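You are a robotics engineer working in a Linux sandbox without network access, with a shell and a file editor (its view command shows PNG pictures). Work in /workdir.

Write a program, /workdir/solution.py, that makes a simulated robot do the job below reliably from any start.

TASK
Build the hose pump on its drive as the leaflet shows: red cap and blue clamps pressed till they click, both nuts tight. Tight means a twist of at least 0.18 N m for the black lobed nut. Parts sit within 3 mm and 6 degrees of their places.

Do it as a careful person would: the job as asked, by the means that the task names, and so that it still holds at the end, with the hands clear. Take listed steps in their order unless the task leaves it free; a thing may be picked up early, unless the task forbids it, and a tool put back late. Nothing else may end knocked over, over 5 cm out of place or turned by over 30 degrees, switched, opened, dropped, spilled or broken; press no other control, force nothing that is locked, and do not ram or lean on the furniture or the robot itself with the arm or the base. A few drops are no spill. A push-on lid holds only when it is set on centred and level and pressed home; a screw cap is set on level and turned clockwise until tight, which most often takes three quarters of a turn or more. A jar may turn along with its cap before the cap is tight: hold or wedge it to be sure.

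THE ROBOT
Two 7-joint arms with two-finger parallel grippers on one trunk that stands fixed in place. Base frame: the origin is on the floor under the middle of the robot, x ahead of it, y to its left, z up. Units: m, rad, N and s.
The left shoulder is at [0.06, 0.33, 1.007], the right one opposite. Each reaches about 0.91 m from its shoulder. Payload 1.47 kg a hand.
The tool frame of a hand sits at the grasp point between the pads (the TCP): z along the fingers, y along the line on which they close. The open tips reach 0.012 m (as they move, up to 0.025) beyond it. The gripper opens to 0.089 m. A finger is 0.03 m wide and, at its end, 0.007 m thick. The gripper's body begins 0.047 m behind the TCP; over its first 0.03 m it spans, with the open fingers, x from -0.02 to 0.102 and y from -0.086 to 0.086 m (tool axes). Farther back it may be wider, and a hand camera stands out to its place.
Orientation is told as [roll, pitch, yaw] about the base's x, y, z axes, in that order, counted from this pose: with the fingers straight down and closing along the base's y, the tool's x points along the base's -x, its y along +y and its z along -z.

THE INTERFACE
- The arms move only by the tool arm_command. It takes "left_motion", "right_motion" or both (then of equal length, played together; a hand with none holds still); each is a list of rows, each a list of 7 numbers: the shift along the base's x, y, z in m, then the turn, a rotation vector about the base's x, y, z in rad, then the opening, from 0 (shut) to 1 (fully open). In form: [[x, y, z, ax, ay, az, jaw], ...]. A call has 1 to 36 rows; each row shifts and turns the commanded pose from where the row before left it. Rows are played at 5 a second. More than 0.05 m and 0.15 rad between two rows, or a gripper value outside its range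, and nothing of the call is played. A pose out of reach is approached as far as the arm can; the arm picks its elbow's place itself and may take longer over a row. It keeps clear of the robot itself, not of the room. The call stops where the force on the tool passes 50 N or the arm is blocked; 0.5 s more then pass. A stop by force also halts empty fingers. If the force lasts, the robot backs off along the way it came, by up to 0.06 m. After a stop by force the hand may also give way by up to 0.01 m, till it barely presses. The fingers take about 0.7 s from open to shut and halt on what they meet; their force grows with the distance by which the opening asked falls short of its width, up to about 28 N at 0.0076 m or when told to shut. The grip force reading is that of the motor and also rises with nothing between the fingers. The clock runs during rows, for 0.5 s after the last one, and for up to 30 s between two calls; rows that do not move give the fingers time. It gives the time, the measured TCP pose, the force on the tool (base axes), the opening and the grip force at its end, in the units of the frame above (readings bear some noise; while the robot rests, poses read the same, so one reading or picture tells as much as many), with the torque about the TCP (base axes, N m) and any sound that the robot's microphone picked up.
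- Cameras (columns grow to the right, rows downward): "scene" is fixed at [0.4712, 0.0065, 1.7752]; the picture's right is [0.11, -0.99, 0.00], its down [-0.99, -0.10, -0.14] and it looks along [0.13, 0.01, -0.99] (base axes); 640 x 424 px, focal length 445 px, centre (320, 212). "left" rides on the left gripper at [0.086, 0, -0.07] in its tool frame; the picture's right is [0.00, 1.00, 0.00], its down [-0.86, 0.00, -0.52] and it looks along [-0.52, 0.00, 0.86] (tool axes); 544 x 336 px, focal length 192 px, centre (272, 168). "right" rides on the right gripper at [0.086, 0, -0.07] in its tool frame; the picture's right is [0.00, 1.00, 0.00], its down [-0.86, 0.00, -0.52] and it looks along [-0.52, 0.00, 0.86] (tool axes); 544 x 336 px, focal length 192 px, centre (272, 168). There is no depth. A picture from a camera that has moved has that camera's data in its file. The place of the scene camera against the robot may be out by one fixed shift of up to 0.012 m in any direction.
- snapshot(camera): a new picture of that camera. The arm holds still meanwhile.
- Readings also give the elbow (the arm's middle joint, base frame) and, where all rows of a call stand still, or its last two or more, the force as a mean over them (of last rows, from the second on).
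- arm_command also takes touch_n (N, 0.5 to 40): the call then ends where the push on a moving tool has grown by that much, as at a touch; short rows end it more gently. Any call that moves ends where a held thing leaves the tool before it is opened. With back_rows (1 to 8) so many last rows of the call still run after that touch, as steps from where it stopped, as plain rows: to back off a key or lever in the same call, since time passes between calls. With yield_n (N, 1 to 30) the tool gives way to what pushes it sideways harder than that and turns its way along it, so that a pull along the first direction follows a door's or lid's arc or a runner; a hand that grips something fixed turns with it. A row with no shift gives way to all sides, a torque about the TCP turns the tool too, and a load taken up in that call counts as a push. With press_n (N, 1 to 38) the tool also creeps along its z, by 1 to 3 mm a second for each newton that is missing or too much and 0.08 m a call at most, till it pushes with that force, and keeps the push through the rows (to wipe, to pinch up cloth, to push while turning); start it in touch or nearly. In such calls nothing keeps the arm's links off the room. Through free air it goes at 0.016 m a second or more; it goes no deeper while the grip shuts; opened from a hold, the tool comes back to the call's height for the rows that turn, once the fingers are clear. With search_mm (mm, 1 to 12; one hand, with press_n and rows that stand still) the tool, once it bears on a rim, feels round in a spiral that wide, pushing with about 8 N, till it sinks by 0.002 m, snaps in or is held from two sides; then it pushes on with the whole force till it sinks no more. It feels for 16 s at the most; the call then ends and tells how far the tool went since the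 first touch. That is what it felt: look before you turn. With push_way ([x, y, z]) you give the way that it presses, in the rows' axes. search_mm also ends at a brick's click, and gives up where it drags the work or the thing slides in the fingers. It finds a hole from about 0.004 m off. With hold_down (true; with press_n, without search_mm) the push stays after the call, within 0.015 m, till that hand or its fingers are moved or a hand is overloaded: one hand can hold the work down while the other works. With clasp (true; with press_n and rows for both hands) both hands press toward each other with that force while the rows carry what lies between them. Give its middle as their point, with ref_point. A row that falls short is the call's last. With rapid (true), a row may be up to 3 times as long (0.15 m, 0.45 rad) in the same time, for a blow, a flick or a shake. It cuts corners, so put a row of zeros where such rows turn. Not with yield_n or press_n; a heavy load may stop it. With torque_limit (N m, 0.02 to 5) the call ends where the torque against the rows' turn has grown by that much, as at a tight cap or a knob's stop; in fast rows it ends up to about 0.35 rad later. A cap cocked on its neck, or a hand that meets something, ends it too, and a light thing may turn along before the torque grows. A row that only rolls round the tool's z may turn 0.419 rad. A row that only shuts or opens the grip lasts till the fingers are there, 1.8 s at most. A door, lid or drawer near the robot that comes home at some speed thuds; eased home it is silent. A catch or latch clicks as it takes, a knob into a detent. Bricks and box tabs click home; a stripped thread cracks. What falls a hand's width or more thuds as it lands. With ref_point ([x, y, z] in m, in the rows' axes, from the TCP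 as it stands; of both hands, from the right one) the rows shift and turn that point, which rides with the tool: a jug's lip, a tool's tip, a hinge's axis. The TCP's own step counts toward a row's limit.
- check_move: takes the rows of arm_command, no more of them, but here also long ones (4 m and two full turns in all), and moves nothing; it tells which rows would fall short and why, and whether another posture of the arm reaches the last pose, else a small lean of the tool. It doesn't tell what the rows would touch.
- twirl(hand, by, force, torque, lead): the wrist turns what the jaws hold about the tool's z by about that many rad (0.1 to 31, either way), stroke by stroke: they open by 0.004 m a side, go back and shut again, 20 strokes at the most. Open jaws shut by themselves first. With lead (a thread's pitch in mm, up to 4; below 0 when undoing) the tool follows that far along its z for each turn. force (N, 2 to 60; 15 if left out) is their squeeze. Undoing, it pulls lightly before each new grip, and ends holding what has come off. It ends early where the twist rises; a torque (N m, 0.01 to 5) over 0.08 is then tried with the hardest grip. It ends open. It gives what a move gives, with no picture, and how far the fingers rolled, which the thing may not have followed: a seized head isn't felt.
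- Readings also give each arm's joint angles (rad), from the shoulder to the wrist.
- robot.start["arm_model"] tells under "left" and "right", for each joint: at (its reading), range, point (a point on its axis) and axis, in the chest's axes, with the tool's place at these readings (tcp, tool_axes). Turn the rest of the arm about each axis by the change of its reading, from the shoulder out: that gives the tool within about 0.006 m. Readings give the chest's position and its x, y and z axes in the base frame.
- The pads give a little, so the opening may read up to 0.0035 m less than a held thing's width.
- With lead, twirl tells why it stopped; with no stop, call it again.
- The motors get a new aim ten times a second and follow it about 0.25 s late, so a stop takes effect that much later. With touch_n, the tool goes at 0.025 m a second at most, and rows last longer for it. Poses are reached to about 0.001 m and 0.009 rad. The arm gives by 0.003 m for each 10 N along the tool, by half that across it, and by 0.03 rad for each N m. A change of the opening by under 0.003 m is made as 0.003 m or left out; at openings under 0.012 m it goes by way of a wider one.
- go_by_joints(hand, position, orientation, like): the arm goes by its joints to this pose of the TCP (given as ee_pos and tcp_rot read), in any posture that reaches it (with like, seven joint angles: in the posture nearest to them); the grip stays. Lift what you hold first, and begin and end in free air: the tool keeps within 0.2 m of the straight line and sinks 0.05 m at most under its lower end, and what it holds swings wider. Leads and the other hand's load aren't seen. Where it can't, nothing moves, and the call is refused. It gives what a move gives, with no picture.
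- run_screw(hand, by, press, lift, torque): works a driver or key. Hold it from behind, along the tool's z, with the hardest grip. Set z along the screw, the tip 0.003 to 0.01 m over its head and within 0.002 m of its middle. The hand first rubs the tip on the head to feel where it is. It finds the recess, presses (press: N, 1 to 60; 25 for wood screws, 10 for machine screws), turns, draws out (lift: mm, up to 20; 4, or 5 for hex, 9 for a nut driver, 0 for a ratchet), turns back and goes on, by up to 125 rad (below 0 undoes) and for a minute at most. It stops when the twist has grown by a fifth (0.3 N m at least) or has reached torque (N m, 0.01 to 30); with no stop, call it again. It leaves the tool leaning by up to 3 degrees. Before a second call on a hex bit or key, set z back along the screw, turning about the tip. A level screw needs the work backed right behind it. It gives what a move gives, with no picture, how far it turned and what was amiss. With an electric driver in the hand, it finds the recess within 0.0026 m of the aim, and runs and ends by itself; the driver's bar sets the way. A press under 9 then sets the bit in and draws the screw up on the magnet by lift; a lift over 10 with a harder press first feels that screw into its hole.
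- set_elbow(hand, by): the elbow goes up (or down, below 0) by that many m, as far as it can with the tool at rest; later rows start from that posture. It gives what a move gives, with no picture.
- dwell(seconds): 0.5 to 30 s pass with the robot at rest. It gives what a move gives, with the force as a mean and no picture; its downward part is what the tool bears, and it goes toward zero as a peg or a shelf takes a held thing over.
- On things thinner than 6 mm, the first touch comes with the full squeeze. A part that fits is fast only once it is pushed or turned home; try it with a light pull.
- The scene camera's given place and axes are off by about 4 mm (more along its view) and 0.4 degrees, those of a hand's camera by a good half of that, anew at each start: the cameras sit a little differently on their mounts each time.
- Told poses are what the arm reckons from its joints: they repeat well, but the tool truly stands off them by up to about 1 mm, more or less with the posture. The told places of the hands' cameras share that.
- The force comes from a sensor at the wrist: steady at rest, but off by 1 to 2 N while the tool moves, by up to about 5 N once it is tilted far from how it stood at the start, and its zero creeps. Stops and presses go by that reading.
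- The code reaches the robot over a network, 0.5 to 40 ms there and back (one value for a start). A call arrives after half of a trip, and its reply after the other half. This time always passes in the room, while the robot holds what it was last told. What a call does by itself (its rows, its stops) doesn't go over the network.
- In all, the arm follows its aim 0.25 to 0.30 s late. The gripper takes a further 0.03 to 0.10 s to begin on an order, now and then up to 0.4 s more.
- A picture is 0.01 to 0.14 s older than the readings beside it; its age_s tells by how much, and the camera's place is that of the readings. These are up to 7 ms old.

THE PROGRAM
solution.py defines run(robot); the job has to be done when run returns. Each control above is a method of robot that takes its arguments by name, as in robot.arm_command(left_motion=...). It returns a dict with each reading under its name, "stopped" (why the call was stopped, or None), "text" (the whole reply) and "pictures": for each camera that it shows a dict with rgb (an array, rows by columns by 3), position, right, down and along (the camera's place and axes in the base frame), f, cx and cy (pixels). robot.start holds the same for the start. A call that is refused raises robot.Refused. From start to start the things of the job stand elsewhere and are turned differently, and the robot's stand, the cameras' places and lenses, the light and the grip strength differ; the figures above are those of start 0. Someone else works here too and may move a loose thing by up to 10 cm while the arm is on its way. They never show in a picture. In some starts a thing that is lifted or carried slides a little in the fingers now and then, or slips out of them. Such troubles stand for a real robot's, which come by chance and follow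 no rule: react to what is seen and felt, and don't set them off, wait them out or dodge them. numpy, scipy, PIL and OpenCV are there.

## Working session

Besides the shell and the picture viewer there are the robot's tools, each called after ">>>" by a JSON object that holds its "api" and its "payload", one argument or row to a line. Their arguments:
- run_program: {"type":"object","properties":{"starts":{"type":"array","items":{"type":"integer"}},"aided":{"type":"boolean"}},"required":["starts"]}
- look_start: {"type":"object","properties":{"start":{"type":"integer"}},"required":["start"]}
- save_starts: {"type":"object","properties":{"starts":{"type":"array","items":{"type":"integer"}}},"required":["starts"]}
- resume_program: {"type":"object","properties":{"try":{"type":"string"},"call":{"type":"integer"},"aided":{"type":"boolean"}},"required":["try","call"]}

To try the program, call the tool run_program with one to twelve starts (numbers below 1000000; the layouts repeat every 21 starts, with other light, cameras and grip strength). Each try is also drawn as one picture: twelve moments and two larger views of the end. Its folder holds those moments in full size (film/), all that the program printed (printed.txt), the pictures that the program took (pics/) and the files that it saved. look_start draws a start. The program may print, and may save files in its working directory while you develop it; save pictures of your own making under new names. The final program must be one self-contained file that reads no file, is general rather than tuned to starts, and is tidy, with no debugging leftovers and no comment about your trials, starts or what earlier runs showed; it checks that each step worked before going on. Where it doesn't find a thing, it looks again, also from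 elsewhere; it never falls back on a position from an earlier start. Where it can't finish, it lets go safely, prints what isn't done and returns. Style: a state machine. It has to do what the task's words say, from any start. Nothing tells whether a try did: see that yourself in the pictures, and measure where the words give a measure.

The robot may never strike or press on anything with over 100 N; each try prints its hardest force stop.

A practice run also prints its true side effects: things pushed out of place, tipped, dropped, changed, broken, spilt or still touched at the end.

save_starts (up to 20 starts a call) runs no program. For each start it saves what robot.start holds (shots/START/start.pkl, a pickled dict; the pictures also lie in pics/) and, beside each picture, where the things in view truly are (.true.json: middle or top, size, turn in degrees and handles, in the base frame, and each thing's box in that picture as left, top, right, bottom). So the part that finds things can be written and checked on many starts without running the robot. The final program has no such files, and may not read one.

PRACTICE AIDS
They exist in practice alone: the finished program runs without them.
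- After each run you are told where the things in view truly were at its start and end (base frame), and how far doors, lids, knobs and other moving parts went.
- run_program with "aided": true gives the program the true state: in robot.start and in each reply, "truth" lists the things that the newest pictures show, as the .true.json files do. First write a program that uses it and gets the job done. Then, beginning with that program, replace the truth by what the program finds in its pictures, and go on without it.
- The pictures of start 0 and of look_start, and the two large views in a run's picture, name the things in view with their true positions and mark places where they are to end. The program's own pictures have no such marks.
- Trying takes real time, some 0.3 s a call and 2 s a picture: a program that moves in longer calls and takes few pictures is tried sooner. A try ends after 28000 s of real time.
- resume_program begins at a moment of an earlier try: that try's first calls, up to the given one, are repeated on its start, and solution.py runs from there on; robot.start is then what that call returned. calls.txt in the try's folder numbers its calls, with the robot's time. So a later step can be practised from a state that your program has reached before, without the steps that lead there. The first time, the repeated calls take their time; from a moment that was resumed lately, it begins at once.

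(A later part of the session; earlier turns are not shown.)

View /workdir/runs/051_start269/film.png

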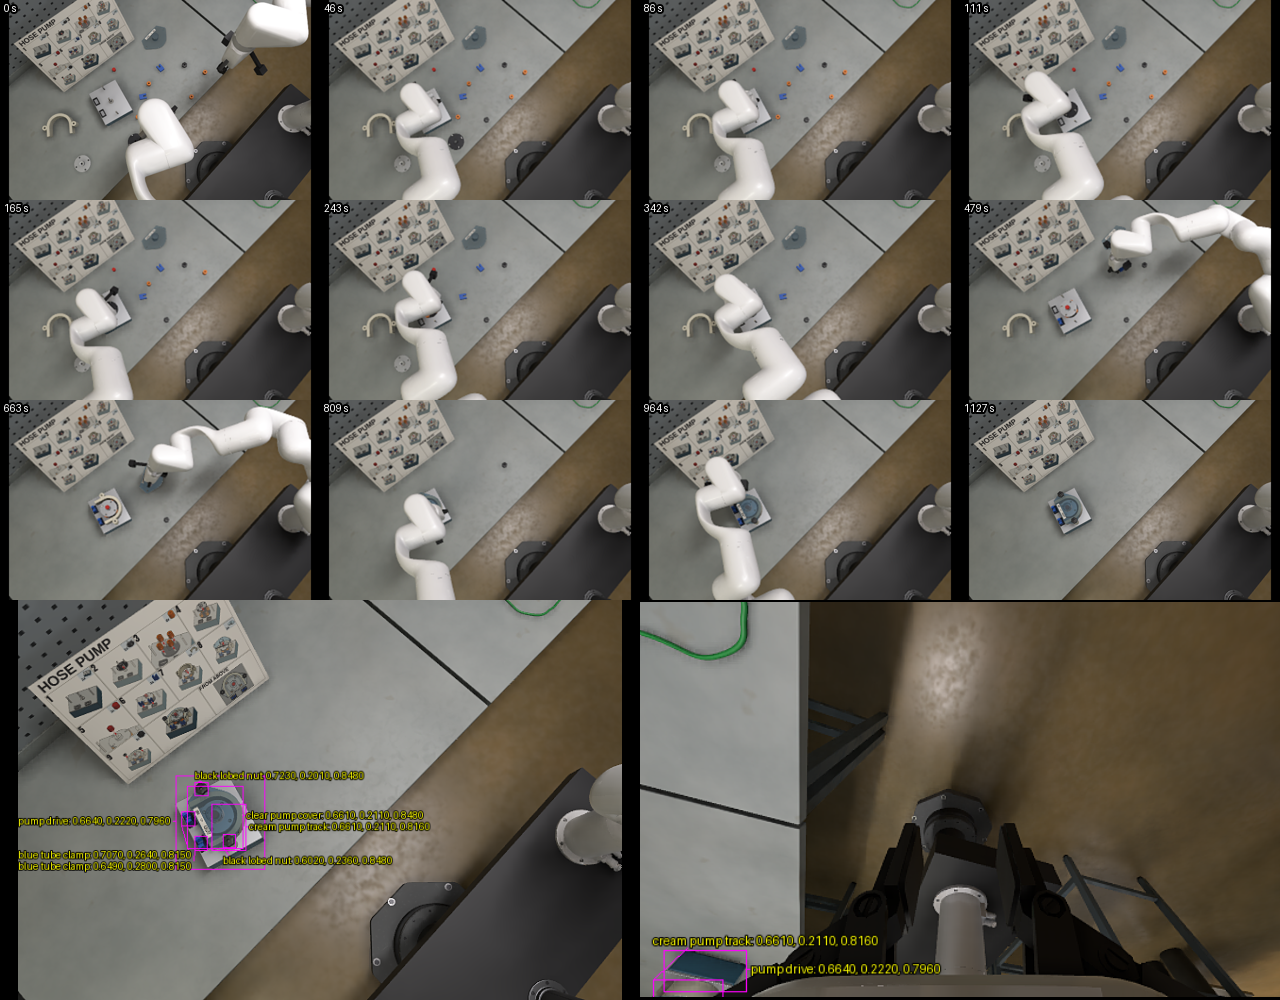

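```bash
cd /workdir; cat src/f_arm.py src/c_models.py
```

```text
# ---------------------------------------------------------------- the arms

class Setback(Exception):
    """Something did not go as planned."""


JAW = 0.089
TRAVEL_Z = 0.885
CARRY_HEIGHT, CARRY_ROOM, CARRY_STEP = 0.02, 0.012, 0.02
UPPER_ARM, FOREARM, WRIST_OFFSET, HAND_LENGTH = 0.2977, 0.3512, 0.076, 0.2468
FOREARM_RADIUS = 0.11
GENTLE = 4 * MM
PRESSES = [10, 18, 25, 31, 36, 38, 38]
NOTCH = 12 * MM
MAX_STRETCH = 0.641
MAX_TWIST = 2.7
PARK_AZIMUTH = 70 * DEG
PARK_JOINTS = [-PARK_AZIMUTH, -0.26, 0, 2.19, 0, 1.21, 0]
HAND_CAMERA = Pose(Rotation.from_matrix(np.array([[0, 1, 0], [-0.856, 0, -0.517], [-0.517, 0, 0.856]]).T).as_matrix(),
                   (0.086, 0, -0.07))


def tip_reach(opening):
    """How far the fingertips stand out beyond the TCP; they swing on links."""
    return (math.sqrt(55 ** 2 - (opening / MM / 2 - 9) ** 2) - 30) * MM


@lru_cache(maxsize=None)
def hand_blocks(opening_mm):
    """The hand as blocks (x, y and z ranges in the tool frame): fingers, linkage, palm, body, plug, camera."""
    gap, tip = opening_mm / 2, tip_reach(opening_mm * MM) / MM
    one_side = [((-15.5, 15.5), (gap, gap + 7), (tip - 42, tip)),
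                ((-9, 9), (gap + 7, gap + 13), (tip - 42, tip - 14)),
                ((-19, 19), (gap, gap + 19), (-47, tip - 40)),
                ((-12, 12), (gap + 19, 0.8 * gap + 54), (-77, tip - 52))]
    blocks = [block for x, y, z in one_side for block in ((x, y, z), (x, (-y[1], -y[0]), z))]
    return np.array(blocks + [((-22, 22), (-53, 53), (-77, -45)), ((-38, 38), (-58, 58), (-290, -77)),
                              ((-64, -38), (-20, 20), (-130, -88)), ((22, 103), (-22, 22), (-105, -47))])


@lru_cache(maxsize=None)
def hand_screens(opening_mm):
    """The parts of the hand that its own camera sees."""
    return [Prism(box(x[1] - x[0] + 2, y[1] - y[0] + 2, x.mean(), y.mean()), z[0], z[1])
            for x, y, z in hand_blocks(opening_mm)[:-3]]


def tool_pose(position, facing, tilt=0.0):
    """The fingers down with the camera toward a bearing, then tilted so that the camera rises."""
    x = math.cos(tilt) * heading(facing) + math.sin(tilt) * UP
    y = heading(facing - QUARTER)
    return Pose(np.array([x, y, np.cross(x, y)]).T, position)


def facing_of(tool):
    return bearing(tool.R[:, 1]) + QUARTER


def tilted_less(tool, angle):
    return tool.turned(-tool.R[:, 1] * np.clip(math.asin(tool.R[2, 0]), 0, angle))


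def eased(count):
    """Shares of a move done after each row; the fastest row covers no more than one part in count."""
    speeds = np.array([0.3, 0.7, *[1.0] * max(count - 2, 0), 0.7, 0.3] if count > 1 else [0.6, 0.4])
    return np.cumsum(speeds) / speeds.sum()


class Arm:
    def __init__(self, robot, name):
        self.robot, self.name = robot, name
        self.side = 1 if name == "left" else -1
        self.shoulder = np.add(robot.start["chest position"], robot.start["arm_model"][name]["point"][0])
        self.mount, self.calibrated = Pose(), False
        self.opening, self.load, self.parked = JAW, None, False
        self.clicked = self.popped = False
        self.note(robot.start)

    # what the arm can reach

    def azimuth(self, tool):
        return bearing(tool.t - self.shoulder)

    def twist(self, tool):
        return wrap(facing_of(tool) - self.azimuth(tool))

    def posture(self, tool):
        """With the elbow up: the distance from shoulder to wrist, the wrist's bend and roll, wrist and elbow."""
        axis = tool.R[:, 2]
        flange, elbow = tool.t - HAND_LENGTH * axis, self.shoulder
        for _ in range(2):
            side = unit(elbow - flange - axis * (axis @ (elbow - flange)))
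            wrist = flange + WRIST_OFFSET * side
            span = length(wrist - self.shoulder)
            way = (wrist - self.shoulder) / span
            along = min((span ** 2 + UPPER_ARM ** 2 - FOREARM ** 2) / (2 * span), UPPER_ARM)
            elbow = self.shoulder + along * way + math.sqrt(UPPER_ARM ** 2 - along ** 2) * unit(UP - way * way[2])
        bend = math.atan2((elbow - wrist) @ side, (wrist - elbow) @ axis)
        return span, bend, math.atan2(side @ tool.R[:, 1], -side @ tool.R[:, 0]), wrist, elbow

    def reaches(self, tool, strain=0):
        """Whether the arm gets there; with a strain of 1 it may use up the margin that plans leave."""
        span, bend, roll, _, _ = self.posture(tool)
        return (span < MAX_STRETCH + strain * 4 * MM and bend > 0.45 - strain * 0.05
                and max(abs(roll), abs(self.twist(tool))) < MAX_TWIST + strain * 0.08)

    def pulled_in(self, tool):
        for _ in range(4):
            tool = tool.shifted(-heading(self.azimuth(tool)) * max(0, self.posture(tool)[0] - MAX_STRETCH + 2 * MM))
        return tool

    def room(self, tool, opening, points):
        """The least distance from hand and forearm to these points."""
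        if not len(points):
            return math.inf
        blocks = hand_blocks(round(opening / MM)) * MM
        local = tool.inverse()(points)
        local = local[(np.abs(local[:, :2]) < 0.13).all(1), None]
        gaps = length(np.maximum(np.maximum(blocks[:, :, 0] - local, local - blocks[:, :, 1]), 0))
        _, _, _, wrist, elbow = self.posture(tool)
        forearm = [point for point in np.linspace(wrist, elbow, 6) if point[2] < 0.99]
        return min([gaps.min(initial=0.03)] + [length(points - point).min() - FOREARM_RADIUS for point in forearm])

    @staticmethod
    def spare_height(tool, opening):
        """How much lower the hand could be without coming too near the bench; the fingertips may come nearest."""
        blocks = hand_blocks(round(opening / MM)) * MM
        lowest = tool.t[2] + (blocks * tool.R[2, :, None]).min(2).sum(1) - BENCH_Z
        return min(lowest[:2].min() - 0.5 * MM, lowest[2:].min() - 6 * MM)

    def height_over(self, tool, points):
        """The TCP's height at which the hand and its load, turned as in this pose, pass over the points."""
        load = self.load.held(self.load.kind.hull)
        blocks = np.vstack([hand_blocks(round(self.width / MM)) * MM, [np.stack([load.min(0), load.max(0)], 1)]])
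        local, up = tool.inverse()(points)[:, None], np.where(np.abs(tool.R[2]) < 1e-9, 1e-9, tool.R[2])
        a, b = (local - blocks[:, :, 0] + CARRY_ROOM) / up, (local - blocks[:, :, 1] - CARRY_ROOM) / up
        enter, leave = np.minimum(a, b).max(2), np.maximum(a, b).min(2)
        spare = min(tool(load)[:, 2].min() - BENCH_Z - CARRY_HEIGHT, self.spare_height(tool, self.width) - CARRY_ROOM)
        return tool.t[2] + leave[enter < leave].max(initial=-spare)

    # moving

    def note(self, reply):
        """Keeps the readings of a reply."""
        def read(name):
            return reply[f"{self.name}_{name}"]
        self.pose = Pose(Rotation.from_euler("xyz", read("tcp_rot")).as_matrix() @ np.diag([-1, 1, -1]), read("ee_pos"))
        self.width, self.joints, self.elbow = read("width"), np.array(read("joint angles")), read("elbow")
        self.clicked |= any(sound in str(reply.get("heard")) for sound in ("snap", "click"))
        self.popped |= "pop" in str(reply.get("heard"))
        return reply

    def play(self, rows, **options):
        """Plays rows of shift and turn. Tells whether a stop that was asked for ended them."""
        self.parked = False
        rows = [[*map(float, row), float(self.opening / JAW)] for row in rows]
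        for start in range(0, len(rows), 36):
            reply = self.note(self.robot.arm_command(**{f"{self.name}_motion": rows[start:start + 36]}, **options))
            if self.load and self.width < self.load.width - 5 * MM:
                self.release(8 * MM)
                raise Setback("the part slipped out of the fingers")
            if reply["stopped"] and options:
                return True
            if reply["stopped"] or "out of reach" in reply["text"]:
                raise Setback(f"the {self.name} arm was stopped: {reply['stopped'] or 'out of reach'}")
        return False

    def between(self, start, goal, step):
        """Poses along a straight line, turning the way that keeps the wrist within its range."""
        swing = self.twist(goal) + self.azimuth(goal) - self.twist(start) - self.azimuth(start)
        rest = start.turn_to(goal.turned(-UP * swing))
        count = math.ceil(max(length(goal.t - start.t) / step, (abs(swing) + length(rest)) / 0.14))
        return [start.turned(rest * share).turned(UP * swing * share).shifted((goal.t - start.t) * share)
                for share in eased(count)]

    def follow(self, poses):
        self.play([np.append(b.t - a.t, a.turn_to(b)) for a, b in zip(poses, poses[1:])] + [np.zeros(6)])

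    def move(self, *goals, step=0.045):
        poses = [self.pose]
        for goal in goals:
            if goal is goals[-1] or length(goal.t - poses[-1].t) > 5 * MM or length(poses[-1].turn_to(goal)) > 0.05:
                poses += self.between(poses[-1], goal, step)
        self.follow(poses)

    def spin(self, angle):
        """Rolls about the tool's own axis."""
        shares = np.diff(eased(math.ceil(abs(angle) / 0.4)), prepend=0)
        self.play([np.append(np.zeros(3), self.pose.R[:, 2] * angle * share) for share in shares] + [np.zeros(6)])

    def lower(self, legs, touch, up=UP):
        """Goes straight down in legs of (distance, step). Tells whether a touch ended it."""
        rows = []
        for distance, step in legs:
            count = math.ceil(distance / step)
            rows += [np.append(-up * distance / count, np.zeros(3)) for _ in range(count)]
        return bool(rows) and self.play(rows, touch_n=touch)

    def feel_in(self):
        """Lets a part that bears on a rim feel round for its way in."""
        self.play([np.zeros(6)] * 5, press_n=12, search_mm=3)

    def held_fast(self):
        """Whether the load stays down under a light pull."""
        before = self.pose.t[2]
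        return self.play([np.append(UP * MM, np.zeros(3))] * 6, touch_n=4) and self.pose.t[2] < before + 3 * MM

    def press_home(self, part, R):
        """Presses on a part with the fingertips, harder and harder, and eases off. Tells whether it clicked."""
        over = Pose(R, at_height(part.middle[:2], part.hull[:, 2].max() + 0.036))
        height = max(self.pose.t[2], over.t[2])
        self.move(*(Pose(pose.R, at_height(pose.t[:2], height)) for pose in (self.pose, over)), over, step=GENTLE)
        self.set_jaws(NOTCH if np.ptp(part.hull @ R[:, 1]) > 20 * MM else 0)
        if self.lower([(0.016, 1.5 * MM)], touch=3):
            for force in PRESSES:
                if not self.clicked:
                    self.play([np.zeros(6)] * 8, press_n=force, yield_n=1.5)
            self.play([np.zeros(6)] * 4, press_n=1, yield_n=1)
        return self.clicked

    def raise_elbow(self):
        """With the hand tilted, a low elbow would bring the forearm down on things."""
        short = self.posture(self.pose)[-1][2] - self.elbow[2]
        if short > 0.015 and self.pose.lean < HALF - 25 * DEG:
            self.note(self.robot.set_elbow(hand=self.name, by=float(short)))

    def overhead(self, tool):
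        """The same pose at a height where the hand and its load pass over everything."""
        lowest = tool.t[2] - 0.03
        if self.load:
            lowest = min(lowest, self.load.in_hand(tool).hull[:, 2].min())
        return self.pulled_in(tool.shifted(UP * max(0, TRAVEL_Z - lowest)))

    def travel(self, goal):
        """Up, across with the fingers down, and down to the goal."""
        def ways_up(tool):
            raised = self.overhead(tool)
            return [raised, self.overhead(tool_pose(raised.t, facing_of(tool)))]
        way = [*ways_up(self.pose), *ways_up(goal)[::-1]]
        if goal.lean < HALF - 25 * DEG:
            self.move(*way)
            self.raise_elbow()
            way = []
        self.move(*way, goal)

    def low_line(self, goal, points, relief):
        """Poses to the goal, just over what stands between and tilted less by the relief, if the arm reaches them."""
        stops = [self.pulled_in(tilted_less(pose, relief)) for pose in (self.pose, goal) if relief]
        line = [self.pose]
        for stop in (*stops, goal):
            line += self.between(line[-1], stop, CARRY_STEP)
        needs, rows = np.array([self.height_over(pose, points) for pose in line]), np.arange(len(line))
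        needs[[0, -1]] = np.maximum(needs[[0, -1]], (self.pose.t[2], goal.t[2]))
        heights = (needs - CARRY_STEP * np.maximum(np.abs(rows[:, None] - rows) - 1, 0)).max(1)
        line = [Pose(pose.R, at_height(pose.t[:2], z)) for pose, z in zip(line, heights)]
        return line if all(self.reaches(pose, strain=1) for pose in line) else None

    def carry(self, goal, points):
        """Takes the load to the goal as low as it can, so that it cannot fall far."""
        line = first(self.low_line(goal, points, relief * DEG) for relief in range(0, 61, 10))
        if line:
            self.follow([self.pose, *self.between(self.pose, line[0], CARRY_STEP), *line[1:],
                         *self.between(line[-1], goal, CARRY_STEP)])
        else:
            self.travel(goal)

    def twirl(self, by, torque):
        """Screws on what is between the fingers, or undoes it. Tells how far they rolled, and why they stopped."""
        reply = self.note(self.robot.twirl(hand=self.name, by=float(np.clip(by, -31, 31)), force=15, torque=torque,
                                           lead=math.copysign(1.0, by)))
        self.opening = self.width
        return abs(reply["fingers rolled"]), reply["stopped"]

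    def set_jaws(self, opening):
        self.opening = min(opening, JAW)
        self.play([np.zeros(6)] * 2)

    def release(self, extra):
        self.load = None
        self.set_jaws(self.width + extra)

    def take_again(self, grip):
        self.load = grip
        self.set_jaws(0)

    def park(self):
        """Goes to the robot's side, out of the cameras' way, and takes the posture with the elbow up."""
        if self.parked:
            return
        azimuth = self.side * PARK_AZIMUTH
        goal = tool_pose(self.shoulder + 0.4 * heading(azimuth), azimuth)
        if self.pose.t[2] < 0.99:
            self.travel(goal)
        if np.abs(self.joints - PARK_JOINTS).max() > 0.35:
            self.note(self.robot.go_by_joints(hand=self.name, position=goal.t.tolist(),
                                              orientation=[0, 0, wrap(azimuth + HALF)], like=PARK_JOINTS))
        self.parked = True

    def look(self):
        picture = self.robot.snapshot(camera=self.name)["pictures"][self.name]
        screens = [(hand_screens(round(self.width / MM)), self.pose)]
        if self.load:
            screens.append(self.load.in_hand(self.pose).solid)
        return View(picture, self.pose @ HAND_CAMERA, self.mount, screens)

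    def own_view(self, view):
        """The same picture in the tool's frame, to see what the fingers hold."""
        return View(view.picture, HAND_CAMERA, self.mount, [(view.screens[0][0], Pose())])


# ---------------------------------------------------------------- the things of the job (sizes in mm)

class Pinch:
    """Two opposite faces of a part: their distance, the line across them and the point between them."""

    def __init__(self, width, axis, centre, flat=True):
        self.width, self.axis, self.centre, self.flat = width * MM, np.array(axis), np.array(centre) * MM, flat


def all_round(width, step, start=0, z=0):
    return [Pinch(width, heading(angle * DEG), (0, 0, z), flat=False) for angle in np.arange(start, 180, step)]


class Kind:
    """A sort of thing.

    prisms: its solid, the main face first.
    tint: its range of each of a view's tints.
    period: the turn about its z after which it looks the same, 0 if it is round.
    pinches, tips: where it can be gripped, and how high over its underside the fingertips then stay.
    up: which of its axes points up once it is built in.
    falls: for a small part, the turns from its first pose into the others in which it can come to rest.
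    rim: for a large part, where it can be gripped when it lies on its back.
    """

    def __init__(self, name, count, prisms, tint, period, pinches=(), tips=0, up=UP, falls=(), rim=()):
        self.name, self.count, self.prisms, self.period = name, count, prisms, period
        self.tint = np.array(tint, np.float32).T
        self.pinches, self.tips, self.up, self.falls, self.rim = pinches, tips * MM, up, falls, rim

    @cached_property
    def hull(self):
        return np.vstack([prism.hull for prism in self.prisms])

    @cached_property
    def middle(self):
        return (self.hull.min(0) + self.hull.max(0)) / 2

    @cached_property
    def radius(self):
        return length((self.hull - self.middle)[:, :2]).max()

    @property
    def large(self):
        return self.radius > 30 * MM

    def resting(self, R, xy, floor=BENCH_Z):
        """The pose in which it comes to rest on a level face when put there turned by R, with its middle over xy."""
        if R[2] @ self.up > 0.8:
            R = turn(np.cross(R @ self.up, UP)) @ R
        return Pose(R, at_height(xy - (R @ self.middle)[:2], floor - (self.hull @ R[2]).min()))


ANY = (-9, 9)
BLACK = [(-9, -0.38), (-0.03, 0.06), (-0.09, 0.04)]
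ON_SIDE, ON_EDGE, OVERTURNED = turn(X * QUARTER), turn(Y * QUARTER), turn(X * HALF)
DECK = 58
STUDS = [(63.3, 0), (-63.3, 0)]
SOCKETS = [(30.1, -56.2), (-30.1, -56.2)]
PINS = arc(0, 0, 29.1, 45, 315, 4)

DRIVE = Kind("drive", 1,
             [Prism(box(159.4, 131.4, 0, -4), DECK - 5, DECK), Prism(box(154, 126, 0, -4), 0, DECK - 5, foot=False),
              Prism(circle(11.1), DECK, DECK + 1.5, foot=False), Prism(box(7.8, 7.8), DECK + 1.5, 83.8, foot=False),
              Prism(circle(3.4), 83.8, 112.5, foot=False)]
             + [Prism(circle(2.8, *xy), DECK, 109.5, foot=False) for xy in STUDS]
             + [Prism(box(32.8, 20.7, *xy), DECK, DECK + 8.4, [box(25.2, 13.1, *xy)]) for xy in SOCKETS],
             [(-0.2, 9), (-0.03, 0.04), (-0.09, 0.02)], FULL, all_round(8, 90), tips=DECK + 6)
ROTOR = Kind("rotor", 1,
             [Prism(circle(36.1), 0, 5), Prism(circle(8.8), 5, 26.2, [box(8.6, 8.6)])]
             + [Prism(circle(2.6, *xy), 5, 33.2, foot=False) for xy in PINS],
             BLACK, QUARTER, all_round(18, 90) + all_round(63.4, 90, start=45), tips=9,
             rim=all_round(72.2, 12, z=2.5))
ROLLER = Kind("roller", 4, [Prism(circle(9.75), 0, 19.3, [circle(3.3)])],
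              [ANY, (0.18, 0.7), (0.16, 9)], 0, all_round(19.7, 15, z=10), tips=5, falls=[ON_SIDE])
ROLLERS_ON_ROTOR = [Prism(circle(9.75, *xy), 5, 24.3, [circle(3.3, *xy)]) for xy in PINS]
PLATE = Kind("plate", 1,
             [Prism(circle(35.8), 0, 4, [circle(3.6, *xy) for xy in PINS]), Prism(circle(11), 4, 16, [circle(3.7)])],
             [(-0.28, 9), (-0.03, 0.05), (-0.08, 0.035)], QUARTER, all_round(22, 45), tips=6.5,
             rim=all_round(71.6, 12, z=2))
CAP = Kind("cap", 1, [Prism(circle(8.3), 0, 13), Prism(circle(3.8), 0, 0.1)],
           [ANY, (0.25, 9), (-0.05, 0.11)], 0, all_round(16.6, 15, z=7), tips=2.5, falls=[ON_SIDE, OVERTURNED])
CLAMP = Kind("clamp", 2,
             [Prism(mirrored([(11.9, -16.3), (11.9, 16.3), (6, 16.3), (3.7, 11.3), (4.3, 5.2), (3.1, 2.3), (1, 1.3)]),
                    0.2, 11.8)],
             [ANY, (-9, -0.1), (-9, -0.25)], FULL,
             [Pinch(24, X, (0, 0, 6)), Pinch(33, Y, (0, 0, 6)), Pinch(12, UP, (0, 0, 6))], tips=14, up=Y,
             falls=[ON_SIDE, ON_SIDE.T, ON_EDGE])
TRACK = Kind("track", 1,
             [Prism(np.vstack([mirrored(np.vstack([[(43.3, -40), (55.2, -40)], arc(63.4, 0, 10.7, -140, 140, 28),
                                                   arc(0, 0, 55.1, 8, 88, 22)])), arc(0, 0, 43.3, 180, 0, 46)]),
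                    0, 35.4, [circle(3.6, *xy) for xy in STUDS])],
             [(0, 9), (0, 0.1), (0.035, 0.16)], FULL,
             [Pinch(12, X, (49.2, -31.5, 0)), Pinch(12, X, (-49.2, -31.5, 0))]
             + [Pinch(14, heading(angle * DEG), 48 * heading(angle * DEG)) for angle in (40, 65, 90, 115, 140)],
             tips=20)
COVER = Kind("cover", 1,
             [Prism(mirrored(np.vstack([[(55.4, -39.7)], arc(63.3, 0, 11, -26, 45, 7), arc(0, 0, 55.1, 45, 88, 12)])),
                    0, 5, [circle(3.5, *xy) for xy in STUDS]),
              Prism(circle(17), 5, 28), Prism(box(70.4, 11.6, 0, -30.8), 5, 5.1)],
             [(-0.7, -0.12), (-0.18, -0.055), (-0.14, -0.01)], FULL, all_round(34.5, 15), tips=9)
NUT = Kind("nut", 2,
           [Prism(arc(0, 0, 11.8 + 0.8 * np.cos(np.arange(72) * 30 * DEG), 0, 355, 72), 5.5, 16.3, [circle(2.6)]),
            Prism(circle(7), 0, 5.5)],
           BLACK, 60 * DEG, all_round(26, 15, z=11), tips=4, falls=[ON_SIDE, OVERTURNED, turn(X * 47 * DEG)])
LEAFLET = Kind("leaflet", 1, [Prism([(0, 0), (200, 0), (138, 283)], -210, 210)],
               [(-0.15, 9), (0, 0.25), (-0.05, 0.15)], FULL, up=Y)
BENCH = Kind("bench", 1, [], [(-0.6, 0.35), (-0.06, 0.06), (-0.06, 0.06)], 0)
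PARTS = (COVER, TRACK, ROTOR, PLATE, CLAMP, ROLLER, CAP, NUT)
Y_UP = Pose(ON_SIDE)


class Thing:
    """One thing of some kind at a pose, and how well it was seen."""

    def __init__(self, kind, pose, score=1.0):
        self.kind, self.pose, self.score = kind, pose, score

    @property
    def middle(self):
        return self.pose(self.kind.middle)

    @property
    def hull(self):
        return self.pose(self.kind.hull)

    @property
    def floor(self):
        return self.hull[:, 2].min()

    @property
    def raised(self):
        """Whether it lies on something else than the bench."""
        return self.floor > BENCH_Z + 3.5 * MM

    @property
    def askew(self):
        """Whether it is a large part that does not lie flat on the bench."""
        return self.kind.large and self.kind in PARTS and (self.lean > 4 * DEG or self.raised)

    @property
    def on_its_back(self):
        return self.askew and self.lean > 100 * DEG

    def righted(self):
        """The thing laid flat on the bench if it only leans or rests on something, else itself."""
        if self.on_its_back or not self.askew:
            return self
        R = turn(unit(np.cross(self.up, UP)) * self.lean) @ self.pose.R
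        return Thing(self.kind, self.kind.resting(R, self.middle[:2]))

    def spin_toward(self, pose):
        """Of the poses in which it looks the same, takes the nearest to this one."""
        angle, period = self.pose.turn_to(pose) @ self.pose.R[:, 2], self.kind.period
        self.pose = spun(self.pose, angle - (wrap(angle, period) if period else 0))

    @property
    def face(self):
        """Points under its main face, or halfway through it where that does not lie on top."""
        prism = self.kind.prisms[0]
        return self.pose(prism.marrow - UP * (self.pose.lean > 0.5) * (prism.z1 - prism.z0) / 2)

    @property
    def solid(self):
        return self.kind.prisms, self.pose

    @property
    def up(self):
        return self.pose.R @ self.kind.up

    @property
    def lean(self):
        return math.acos(np.clip(self.up[2], -1, 1))

    @property
    def upright(self):
        return self.lean < 25 * DEG
```

```bash
cd /workdir; cat tmp/rec.py; cat tmp/build.py; cat tmp/x1.py; cat tmp/log.sh; ls runs/053_start260 | head -20; cat tmp/mc.py
```

```text
exec(open('/workdir/tmp/lib.py').read())
import io
G=globals()
KINDS = {k.name: k for k in (DRIVE, LEAFLET, BENCH) + PARTS}
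class Un(pickle.Unpickler):
    def persistent_load(s, p):
        if p[0] == 'prism': return Prism(p[1][0], p[2], p[3], [h[::-1] for h in p[1][1:]])
        return {'kind': lambda: KINDS[p[1]], 'step': lambda: STEPS[p[1]], 'robot': lambda: None, 'class': lambda: G[p[1]]}[p[0]]()
def loads(b): return Un(io.BytesIO(b)).load()
def rundir(n): return glob.glob(f'/workdir/runs/{n:03d}_*' if isinstance(n,int) else '/workdir/runs/%03d_start%d'%n)[0]
def records(n):
    d=rundir(n); R=[loads(b) for b in pickle.load(open(d+'/record.pkl','rb'))]
    pics=sorted((f for f in glob.glob(d+'/pics/*.png') if 'scene' not in f and not f.split('/')[-1].startswith('000_')),key=lambda f:int(f.split('/')[-1].split('_')[0]))
    assert 0<=len(pics)-len(R)<=3,(len(pics),len(R)); pics=pics[len(pics)-len(R):]
    for r,f in zip(R,pics):
        v=r['view']; p=dict(v['cam']); p['rgb']=np.array(Image.open(f).convert('RGB')); r['file']=f; r['call']=v['call']
        r['view']=View(p,v['told'],v['mount'],v['screens'])
    return R
def checks(n): return pickle.load(open(rundir(n)+'/check.pkl','rb'))
def show(p): return f"({p.t[0]*1000:.1f} {p.t[1]*1000:.1f} {p.t[2]*1000:.1f} y{p.yaw/DEG:.1f})"
def delta(a, b): return f"[{np.round((b.t-a.t)*1000,2)} {np.round(a.turn_to(b)/DEG,2)}]"
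import sys, glob, pickle, base64, zlib, re, argparse
ap=argparse.ArgumentParser(); ap.add_argument('--final',action='store_true'); ap.add_argument('--resume',nargs=2); ap.add_argument('--stop',default='False'); ap.add_argument('--verbose',action='store_true'); ap.add_argument('--extra'); ap.add_argument('--out',default='/workdir/solution.py')
a=ap.parse_args()
src=''.join(open(f).read() for f in sorted(glob.glob('/workdir/src/[a-z]_*.py')))
if not a.final:
    job=src[src.index('class Job'):]
    names=set(re.findall(r'self\.(\w+)\b(?!\()',job))&set(re.findall(r'    def (\w+)\(self\)',job))-{'step','seat'}
    head=f"\nSTATE_NAMES={sorted(names)}\nVERBOSE={a.verbose}\nSTOP=lambda job,name: {a.stop}\n"
    if a.resume:
        rs=(a.resume[0]+':*').split(':'); d=glob.glob(f'/workdir/runs/{int(rs[0]):03d}_start{rs[1]}')[0]; n,name,b=pickle.load(open(d+'/check.pkl','rb'))[int(a.resume[1])]
        head+=f"RESUME_CALL={n}\nRESUME_STATE={name!r}\nRESUME={base64.b64encode(zlib.compress(b))!r}\n"; print('try',d.split('/')[-1],'call',n,name)
    else: head+="RESUME_CALL=0\nRESUME=None\n"
    src+=head+open('/workdir/tmp/dev_tail.py').read().replace('\nEXTRA\n','\n'+(open(a.extra).read() if a.extra else '')+'\n')
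compile(src,'solution.py','exec'); open(a.out,'w').write(src); print(len(src.split('\n')),'lines')
TK={'pump drive':DRIVE,'cream pump track':TRACK,'black pump rotor':ROTOR,'orange roller':ROLLER,'silver rotor plate':PLATE,'clear pump cover':COVER,'red rotor cap':CAP,'blue tube clamp':CLAMP,'black lobed nut':NUT}
def true_of(rob,thing):
    c=[t for t in (rob.truth or []) if TK.get(t['name']) is thing.kind]
    h=thing.hull; m=(h.min(0)+h.max(0))/2
    if not c: return None,None
    t=min(c,key=lambda t:length(np.array(t['centre'])-m)); return np.array(t['centre'])-m,t
def tstr(rob,thing,R=np.eye(3)):
    d,t=true_of(rob,thing)
    return '' if d is None else f"TRUE{np.round(d@R*1000,1)} tilt {t['tilt']}"
_ld=Job.locate_drive
def ld(self,views):
    b=self.bench; p=b.drive.pose; _ld(self,views); d=b.drive
    if length(p.t-d.pose.t)>1*MM or d.score<0.6: print('      drive',show(d.pose),f'{d.score:.2f} moved',delta(p,d.pose),tstr(self.robot,d))
Job.locate_drive=ld
_rf=Job.refine
def rf(self,arm,views,thing):
    c=arm.calibrated; p=thing.pose; r=_rf(self,arm,views,thing)
    if thing.kind is not DRIVE: print('      refine',show(thing.pose),f'{thing.score:.2f}',tstr(self.robot,thing))
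    if arm.calibrated and not c: print('      mount',delta(Pose(),arm.mount))
    return r
Job.refine=rf
_ch=Job.check_hold
def ch(self,view):
    g=self.plan.grip; h=g.held; c=g.kind.middle
    before=tstr(self.robot,g.in_hand(g.arm.pose),g.arm.pose.R)
    _ch(self,view); m=length(g.held(g.kind.hull)-h(g.kind.hull)).max()
    print('      hold','SLID' if m>2*MM else '',(g.held(c)-h(c))*1000,h.turn_to(g.held)/DEG,before)
Job.check_hold=ch
_ss=Job.seen_seated; _max=max
def max(*a,**k):
    global LAST
    m=_max(*a,**k)
    if isinstance(m,Thing): LAST=m.pose,m.score
    return m
def ss(self):
    r=_ss(self); pose,support=LAST
    print('      seated',r,delta(self.seat,pose),f'{support:.2f} height {self.height()*1000:.1f}',tstr(self.robot,Thing(self.step.kind,self.seat)))
    return r
Job.seen_seated=ss
_tr=Arm.travel
def tr(self,goal):
    if self.load: print('      HIGH PATH')
    return _tr(self,goal)
Arm.travel=tr
_pl=Arm.play
def pl(self,rows,**o):
    r=_pl(self,rows,**o); j=self.robot.job
    if o and j.dev_state=='insert': print('      off seat',delta(j.plan.grip.tool_at(j.seat),self.pose))
    return r
Arm.play=pl
_ob=Bench.observe
def ob(self,view,low,high,doubted=()):
    was={t:t.pose for t in self.loose}; _ob(self,view,low,high,doubted)
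    out=[f'lost {t.kind.name}{show(p)}' for t,p in was.items() if t not in self.loose]+[f'new {t.kind.name}{show(t.pose)}{t.score:.2f}' for t in self.loose if t not in was and was]+[f'moved {t.kind.name}{delta(was[t],t.pose)}' for t in self.loose if t in was and length(was[t].t-t.pose.t)>8*MM]
    if out or self.missing(*PARTS): print('      observe',*out,'missing',[k.name for k in PARTS if self.missing(k)])
Bench.observe=ob
_rc=Job.recover
def rc(self):
    r=_rc(self)
    for t in self.robot.truth or []:
        if t['name'] in TK and t['tilt'] not in (0,90): print('      truth',t['name'],t['centre'],t['tilt'])
    return r
rc.__name__='recover'; Job.recover=rc
_nh=Job.note_hold
def nh(self):
    g=self.plan.grip; h=g.held; c=g.kind.middle; _nh(self); a=g.arm
    print('      noted',(g.seen(c)-h(c))*1000,h.turn_to(g.seen)/DEG,f'elbow short {(a.posture(a.pose)[-1][2]-a.elbow[2])*1000:.0f}',a.joints if g.tilt>0.4 else '')
Job.note_hold=nh
_ld2=Job.locate_drive
def ld2(self,views):
    _ld2(self,views); b=self.bench
    if self.step and self.step.on_rotor and len(views)==4: print('      rotor',delta(b.square_rotor(),b.built[STEPS[0]]))
Job.locate_drive=ld2
_hf=Arm.held_fast
def hf(self):
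    j=self.robot.job; h=j.height(); r=_hf(self); print(f'      caught {r} height {h*1000:.1f} -> {j.height()*1000:.1f}'); return r
Arm.held_fast=hf
_sj=Arm.set_jaws
def sj(self,opening):
    _sj(self,opening); j=self.robot.job
    if j.dev_state=='grasp' and opening==0 and abs(self.width-j.plan.grip.width)>3*MM:
        self.robot.snapshot(camera='scene'); print(f'      MISSED width {self.width*1000:.1f}',tstr(self.robot,j.plan.thing))
Arm.set_jaws=sj
_sp=Bench.search_pump
def sp(self,views,kind):
    n=len(self.loose); _sp(self,views,kind); rob=self.left.robot
    print('      on pump',kind.name,[(np.round(self.drive.pose.inverse()(t.middle)*1000),round(t.lean/DEG),round(merit(views,t,self.solids(without=t)),2),tstr(rob,t)) for t in self.loose[n:]])
Bench.search_pump=sp
_ph=Arm.press_home
def ph(self,part,R):
    r=_ph(self,part,R); print('      pressed',r,f'opening {self.width*1000:.1f}',tstr(self.robot,part)); return r
Arm.press_home=ph
_ll=Arm.low_line
def ll(self,goal,points,relief):
    r=_ll(self,goal,points,relief)
    if r and relief: print('      RELIEF',round(relief/DEG))
    return r
Arm.low_line=ll
_sa=Bench.search_askew
def sa(self,views,kind):
    n=len(self.loose); t0=time.time(); _sa(self,views,kind); rob=self.left.robot; t=FOUND[0]
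    print('      askew',kind.name,'TAKEN' if len(self.loose)>n else 'NONE',np.round(t.middle*1000),f'lean {t.lean/DEG:.0f} merit {FOUND[1]:.2f} {time.time()-t0:.0f}s',tstr(rob,t))
Bench.search_askew=sa
_fa=find_askew
def find_askew(views,kind,centre,known):
    global FOUND
    t=_fa(views,kind,centre,known); FOUND=t,merit(views,t,known); return t
#!/bin/bash
# log.sh RUN START [from] [to] : condensed log
sed -e 's/stops so far: [0-9]*, the hardest at [0-9]* N//' -e 's/; the commanded pose.*//' -e "s/'hand': 'left', //" -e 's/np.float64//' $(ls runs/$(printf %03d $1)_start$2/{log,printed}.txt 2>/dev/null | head -1) | grep -v go_by_joints | cut -c1-200 | sed -n "${3:-1},${4:-\$}p"
calls.txt
check.pkl
film
film.png
log.txt
pics
printed.txt
record.pkl
solution.py
exec(open('/workdir/tmp/pl.py').read())
def jitter(B,rng):
    for t in B.loose+[B.drive]: t.pose=t.pose.shifted(np.r_[rng.normal(0,.003,2),0]).turned(UP*rng.normal(0,1.5*DEG))
    B.front=B.front.shifted(X*rng.normal(0,.005))
def scatter(B,rng):
    B.drive.pose=B.drive.pose.shifted(np.r_[rng.uniform(0,.02),rng.normal(0,.03),0]).turned(UP*rng.uniform(0,FULL))
    placed=[B.drive,B.leaflet]
    for t in sorted(B.loose,key=lambda t:-t.kind.radius):
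        tree=cKDTree(np.vstack([p.hull for p in placed])[:,:2])
        for _ in range(5000):
            xy=rng.uniform((.4,-.36),(.92,.52))
            if min(length(xy-a.shoulder[:2]) for a in B.arms)>.84: continue
            t.pose=t.kind.resting(turn(UP*rng.uniform(0,FULL)),xy)
            if B.front.inverse()(t.hull)[:,0].min()>.02 and tree.query(t.hull[:,:2])[0].min()>GAP and tree.query(xy)[0]>t.kind.radius*.7+GAP: break
        placed.append(t)
GAP=.025
def make(mode,k):
    rng=np.random.default_rng(k); B=bench_of(k%20); (jitter if mode=='j' else scatter)(B,rng); return B
if __name__=='__main__':
    mode=sys.argv[1]; bad=0; ks=range(int(sys.argv[2]),int(sys.argv[3]))
    for k in ks:
        r=simulate(make(mode,k))
        if 'FAIL' in r or 'LOOP' in r: bad+=1; print(mode,k,k%20,r[:260],flush=True)
    print(mode,'bad',bad,'of',len(ks))
```

```bash
cd /workdir; for s in 260 217; do echo == $s; bash tmp/log.sh 053 $s | tail -45 | cut -c1-220; done
```

```text
== 260
== 217
```

```bash
cd /workdir; for s in 260 217; do echo == $s; grep -v go_by runs/053_start$s/log.txt | cut -c1-200 | tail -42; done; cat tmp/pl.py; cat tmp/x7.py
```

```text
== 260
      noted [-0.1   0.06 -0.14] [-0.03  0.77  0.41] elbow short 6 
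#141 call 463 t=1010 set_down 
   [466] 1018s l dwell {'seconds': 2} p=[575.3 156.1 839.3] F=[ 0.3  0.1 -0.2] Tz=0.02 w=41.2 
      fell clamp 69 [([0.587, 0.154, 0.756], array([81., 87., 16.]), 180)]
Setback: let go cla.
#142 call 467 t=1018 recover 
      truth orange roller [0.681, 0.231, 0.815] 180
      truth blue tube clamp [0.587, 0.154, 0.756] 180
#143 call 468 t=1020 survey 
#144 call 471 t=1028 measure_drive 
      on pump clamp []
#145 call 477 t=1043 retrace 
#146 call 477 t=1043 take_stock 
      observe missing ['clamp']
#147 call 477 t=1043 search 
      observe new clamp(582.6 151.4 756.3 y-50.3)0.62 missing []
Setback: no way is found to fetch the clamp.
#149 call 483 t=1066 recover 
      truth orange roller [0.681, 0.231, 0.815] 180
      truth blue tube clamp [0.587, 0.154, 0.756] 180
#150 call 484 t=1068 survey 
#151 call 487 t=1074 measure_drive 
      on pump clamp []
#152 call 493 t=1088 retrace 
#153 call 493 t=1088 take_stock 
      observe missing ['clamp']
#154 call 493 t=1088 search 
      observe new clamp(582.8 151.5 756.3 y-50.9)0.63 missing []
Setback: no way is found to fetch the clamp.
#156 call 499 t=1108 recover 
      truth orange roller [0.681, 0.231, 0.815] 180
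      truth blue tube clamp [0.587, 0.154, 0.756] 180
#157 call 500 t=1110 survey 
#158 call 503 t=1116 measure_drive 
      on pump clamp []
#159 call 509 t=1130 retrace 
#160 call 509 t=1130 take_stock 
      observe missing ['clamp']
#161 call 509 t=1130 search 
      observe new clamp(582.9 151.4 756.3 y-49.3)0.62 missing []
Setback: no way is found to fetch the clamp.
#163 call 515 t=1148 recover 
== 217
      hold  [0. 0. 0.] [0. 0. 0.] TRUE[ 0.3 -0.1 -0.7] tilt 0
   [274] 610s l 6 {'touch_n': 6} p=[627.4 146.6 870.1] F=[0.2 0.  0.1] Tz=0.01 w=19.6 
      hold  [0. 0. 0.] [0. 0. 0.] TRUE[ 0.1 -0.2 -0.4] tilt 0
      rotor [[ 0.35 -0.13  0.  ] [ 0.    0.   -0.51]]
      hold  [0. 0. 0.] [0. 0. 0.] TRUE[-0.3 -0.2 -0.4] tilt 0
#87 call 279 t=615 insert 
   [280] 620s l 22 {'touch_n': 5} p=[626.5 146.2 836. ] F=[-0.2  0.2  0.7] Tz=0.00 w=19.6 TOUCH 22
      off seat [[-0.67  0.41 -0.1 ] [ 0.11 -0.23  0.01]]
      seated True [[-0.19  0.42  1.63] [-0.13  0.03 -0.56]] 0.51 height -0.2 TRUE[-0.6  0.7  0.4] tilt 0
#88 call 282 t=621 leave 
Setback: no way is found to fetch the roller.
#90 call 283 t=626 recover 
#91 call 284 t=628 survey 
#92 call 286 t=633 measure_drive 
      on pump roller []
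#93 call 292 t=648 retrace 
#94 call 292 t=648 take_stock 
      observe missing ['roller']
#95 call 292 t=648 search 
      observe new roller(630.1 82.2 740.0 y2.3)0.45 missing []
Setback: no way is found to fetch the roller.
#97 call 298 t=678 recover 
#98 call 299 t=681 survey 
#99 call 301 t=686 measure_drive 
      on pump roller []
#100 call 307 t=701 retrace 
#101 call 307 t=701 take_stock 
      observe missing ['roller']
#102 call 307 t=701 search 
      observe new roller(630.2 82.2 740.0 y1.6)0.40 missing []
Setback: no way is found to fetch the roller.
#104 call 313 t=727 recover 
#105 call 314 t=731 survey 
#106 call 317 t=738 measure_drive 
      on pump roller []
#107 call 323 t=753 retrace 
#108 call 323 t=753 take_stock 
      observe missing ['roller']
#109 call 323 t=753 search 
      observe new roller(630.0 81.7 740.0 y2.0)0.50 missing []
Setback: no way is found to fetch the roller.
#111 call 329 t=782 give_up 
exec(open('/workdir/tmp/rec.py').read())
def bench_of(s):
    st,v,T=shot(s)
    class R: start=st
    B=Bench(Arm(R,'left'),Arm(R,'right'))
    a,b,c,d=pickle.load(open(f'/workdir/shots/{s}/leaf.pkl','rb'))
    B.leaflet=Thing(LEAFLET,Pose(a,b)); B.front=Pose(c,d); B.drive=[t for t in T if t.kind is DRIVE][0]; B.loose=[t for t in T if t.kind is not DRIVE]
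    return B
def simulate(B):
    t0=time.time(); out=[]; worst=0
    for step in STEPS:
        o=step.kind.name
        for it in range(24):
            t1=time.time(); p=B.plan_for(step); worst=max(worst,time.time()-t1)
            if p is None:
                o+=':FAIL'; B.built[step]=step.seats[0]; break
            if p.seat is not None:
                B.loose.remove(p.thing); B.built[step]=step.seats[p.seat]; break
            if p.thing is B.drive:
                sh=p.goal.t-B.drive.pose.t; sh=unit(sh)*min(length(sh)+.012,STROKE)*.7
                o+=f':drag{(sh[:2]*1000).round().astype(int)}t{p.grip.tilt/DEG:.0f}'; B.drive.pose=B.drive.pose.shifted(sh); continue
            o+=f':{"" if p.thing.kind is step.kind else p.thing.kind.name+"-"}{p.grip.arm.name[0].upper()}{p.grip.tilt/DEG:.0f}'; p.thing.pose=p.goal
        else: o+=':LOOP'; B.built[step]=step.seats[0]
        if ':' in o: out.append(o)
    return f"{round(time.time()-t0)} {round(worst,1)} "+' '.join(out)
def draw(B,out,extra=()):
    im=np.full((620,1100,3),255,np.uint8)
    f=lambda p:np.stack([(0.7-p[:,1])*1000,(1.0-p[:,0])*1000],1).astype(int)
    for t in B.things():
        for q in f(t.hull): cv2.circle(im,tuple(q),1,(0,0,0),-1)
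        cv2.putText(im,t.kind.name,tuple(f(t.middle[None])[0]),0,0.4,(200,0,0),1)
    for a in B.arms: cv2.circle(im,tuple(f(a.shoulder[None])[0]),690,(0,150,0),1)
    e=f(B.front(np.array([[0,-1,0],[0,1,0.]]))); cv2.line(im,tuple(e[0]),tuple(e[1]),(0,0,255),1)
    return im
TK={'pump drive':DRIVE,'cream pump track':TRACK,'black pump rotor':ROTOR,'orange roller':ROLLER,'silver rotor plate':PLATE,'clear pump cover':COVER,'red rotor cap':CAP,'blue tube clamp':CLAMP,'black lobed nut':NUT}
def true_of(rob,thing):
    c=[t for t in (rob.truth or []) if TK.get(t['name']) is thing.kind]
    h=thing.hull; m=(h.min(0)+h.max(0))/2
    if not c: return None,None
    t=min(c,key=lambda t:length(np.array(t['centre'])-m)); return np.array(t['centre'])-m,t
def tstr(rob,thing,R=np.eye(3)):
    d,t=true_of(rob,thing)
    return '' if d is None else f"TRUE{np.round(d@R*1000,1)} tilt {t['tilt']}"
_ld=Job.locate_drive
def ld(self,views):
    b=self.bench; p=b.drive.pose; _ld(self,views); d=b.drive
    if length(p.t-d.pose.t)>1*MM or d.score<0.6: print('      drive',show(d.pose),f'{d.score:.2f} moved',delta(p,d.pose),tstr(self.robot,d))
Job.locate_drive=ld
_rf=Job.refine
def rf(self,arm,views,thing):
    c=arm.calibrated; p=thing.pose; r=_rf(self,arm,views,thing)
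    if thing.kind is not DRIVE: print('      refine',show(thing.pose),f'{thing.score:.2f}',tstr(self.robot,thing))
    if arm.calibrated and not c: print('      mount',delta(Pose(),arm.mount))
    return r
Job.refine=rf
_ch=Job.check_hold
def ch(self,view):
    g=self.plan.grip; h=g.held; c=g.kind.middle
    before=tstr(self.robot,g.in_hand(g.arm.pose),g.arm.pose.R)
    _ch(self,view); m=length(g.held(g.kind.hull)-h(g.kind.hull)).max()
    print('      hold','SLID' if m>2*MM else '',(g.held(c)-h(c))*1000,h.turn_to(g.held)/DEG,before)
Job.check_hold=ch
_ss=Job.seen_seated; _max=max
def max(*a,**k):
    global LAST
    m=_max(*a,**k)
    if isinstance(m,Thing): LAST=m.pose,m.score
    return m
def ss(self):
    r=_ss(self); pose,support=LAST
    print('      seated',r,delta(self.seat,pose),f'{support:.2f} height {self.height()*1000:.1f}',tstr(self.robot,Thing(self.step.kind,self.seat)))
    return r
Job.seen_seated=ss
_tr=Arm.travel
def tr(self,goal):
    if self.load: print('      HIGH PATH')
    return _tr(self,goal)
Arm.travel=tr
_pl=Arm.play
def pl(self,rows,**o):
    r=_pl(self,rows,**o); j=self.robot.job
    if o and j.dev_state=='insert': print('      off seat',delta(j.plan.grip.tool_at(j.seat),self.pose))
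    return r
Arm.play=pl
_ob=Bench.observe
def ob(self,view,low,high,doubted=()):
    was={t:t.pose for t in self.loose}; _ob(self,view,low,high,doubted)
    out=[f'lost {t.kind.name}{show(p)}' for t,p in was.items() if t not in self.loose]+[f'new {t.kind.name}{show(t.pose)}{t.score:.2f}' for t in self.loose if t not in was and was]+[f'moved {t.kind.name}{delta(was[t],t.pose)}' for t in self.loose if t in was and length(was[t].t-t.pose.t)>8*MM]
    if out or self.missing(*PARTS): print('      observe',*out,'missing',[k.name for k in PARTS if self.missing(k)])
Bench.observe=ob
_rc=Job.recover
def rc(self):
    r=_rc(self)
    for t in self.robot.truth or []:
        if t['name'] in TK and t['tilt'] not in (0,90): print('      truth',t['name'],t['centre'],t['tilt'])
    return r
rc.__name__='recover'; Job.recover=rc
_nh=Job.note_hold
def nh(self):
    g=self.plan.grip; h=g.held; c=g.kind.middle; _nh(self); a=g.arm
    print('      noted',(g.seen(c)-h(c))*1000,h.turn_to(g.seen)/DEG,f'elbow short {(a.posture(a.pose)[-1][2]-a.elbow[2])*1000:.0f}',a.joints if g.tilt>0.4 else '')
Job.note_hold=nh
_ld2=Job.locate_drive
def ld2(self,views):
    _ld2(self,views); b=self.bench
    if self.step and self.step.on_rotor and len(views)==4: print('      rotor',delta(b.square_rotor(),b.built[STEPS[0]]))
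Job.locate_drive=ld2
_hf=Arm.held_fast
def hf(self):
    j=self.robot.job; h=j.height(); r=_hf(self); print(f'      caught {r} height {h*1000:.1f} -> {j.height()*1000:.1f}'); return r
Arm.held_fast=hf
_sj=Arm.set_jaws
def sj(self,opening):
    _sj(self,opening); j=self.robot.job
    if j.dev_state=='grasp' and opening==0 and abs(self.width-j.plan.grip.width)>3*MM:
        self.robot.snapshot(camera='scene'); print(f'      MISSED width {self.width*1000:.1f}',tstr(self.robot,j.plan.thing))
Arm.set_jaws=sj
_sp=Bench.search_pump
def sp(self,views,kind):
    n=len(self.loose); _sp(self,views,kind); rob=self.left.robot
    print('      on pump',kind.name,[(np.round(self.drive.pose.inverse()(t.middle)*1000),round(t.lean/DEG),round(merit(views,t,self.solids(without=t)),2),tstr(rob,t)) for t in self.loose[n:]])
Bench.search_pump=sp
_ph=Arm.press_home
def ph(self,part,R):
    r=_ph(self,part,R); print('      pressed',r,f'opening {self.width*1000:.1f}',tstr(self.robot,part)); return r
Arm.press_home=ph
_ll=Arm.low_line
def ll(self,goal,points,relief):
    r=_ll(self,goal,points,relief)
    if r and relief: print('      RELIEF',round(relief/DEG))
    return r
Arm.low_line=ll
_sa=Bench.search_askew
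def sa(self,views,kind):
    n=len(self.loose); t0=time.time(); _sa(self,views,kind); rob=self.left.robot; t=FOUND[0]
    print('      askew',kind.name,'TAKEN' if len(self.loose)>n else 'NONE',np.round(t.middle*1000),f'lean {t.lean/DEG:.0f} merit {FOUND[1]:.2f} {time.time()-t0:.0f}s',tstr(rob,t))
Bench.search_askew=sa
_fa=find_askew
def find_askew(views,kind,centre,known):
    global FOUND
    t=_fa(views,kind,centre,known); FOUND=t,merit(views,t,known); return t

# practice only: lets go of the small parts on the way, to exercise the recovery
import random
DROPS={}
def drop_plan(job):
    if not DROPS:
        rng=random.Random(13+int(job.robot.start['left_ee_pos'][0]*1e4)+int(job.robot.start['right_ee_pos'][1]*1e4))
        for i in (1,2,3,4,6,7,8,11,12): DROPS[i]=rng.randrange(15,95)
        DROPS[-1]=None; print('DROPS',DROPS)
    return job.step and job.plan.thing.kind is job.step.kind and DROPS.get(STEPS.index(job.step))
def let_go(job,how):
    arm=job.plan.grip.arm; kind=job.plan.thing.kind; DROPS[STEPS.index(job.step)]=None
    arm.release(8*MM); job.robot.dwell(seconds=2); arm.look()
    known=[t.middle for t in job.bench.things() if t.kind is kind]
    fell=[(t['centre'],np.round(job.bench.drive.pose.inverse()(t['centre'])*1000),t['tilt']) for t in job.robot.truth or [] if TK.get(t['name']) is kind and all(length(m-t['centre'])>.012 for m in known)]
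    print('      fell',kind.name,how,fell)
    raise Setback(f'let go {kind.name[:3]}')
_fo=Arm.follow
def fo(self,poses):
    job=self.robot.job; how=self.load and len(poses)>9 and job.dev_state in ('align','set_down') and drop_plan(job)
    if how:
        n=max(2,len(poses)*how//100)
        over=[(length((self.load.in_hand(p).middle-b.middle)[:2])/b.kind.radius,i) for i,p in enumerate(poses) for b in job.bench.loose if b.kind.large and i>2]
        if over and min(over)[0]<0.7: n=min(over)[1]+1; how='over'
        _fo(self,poses[:n]); let_go(job,how)
    _fo(self,poses)
Arm.follow=fo
```

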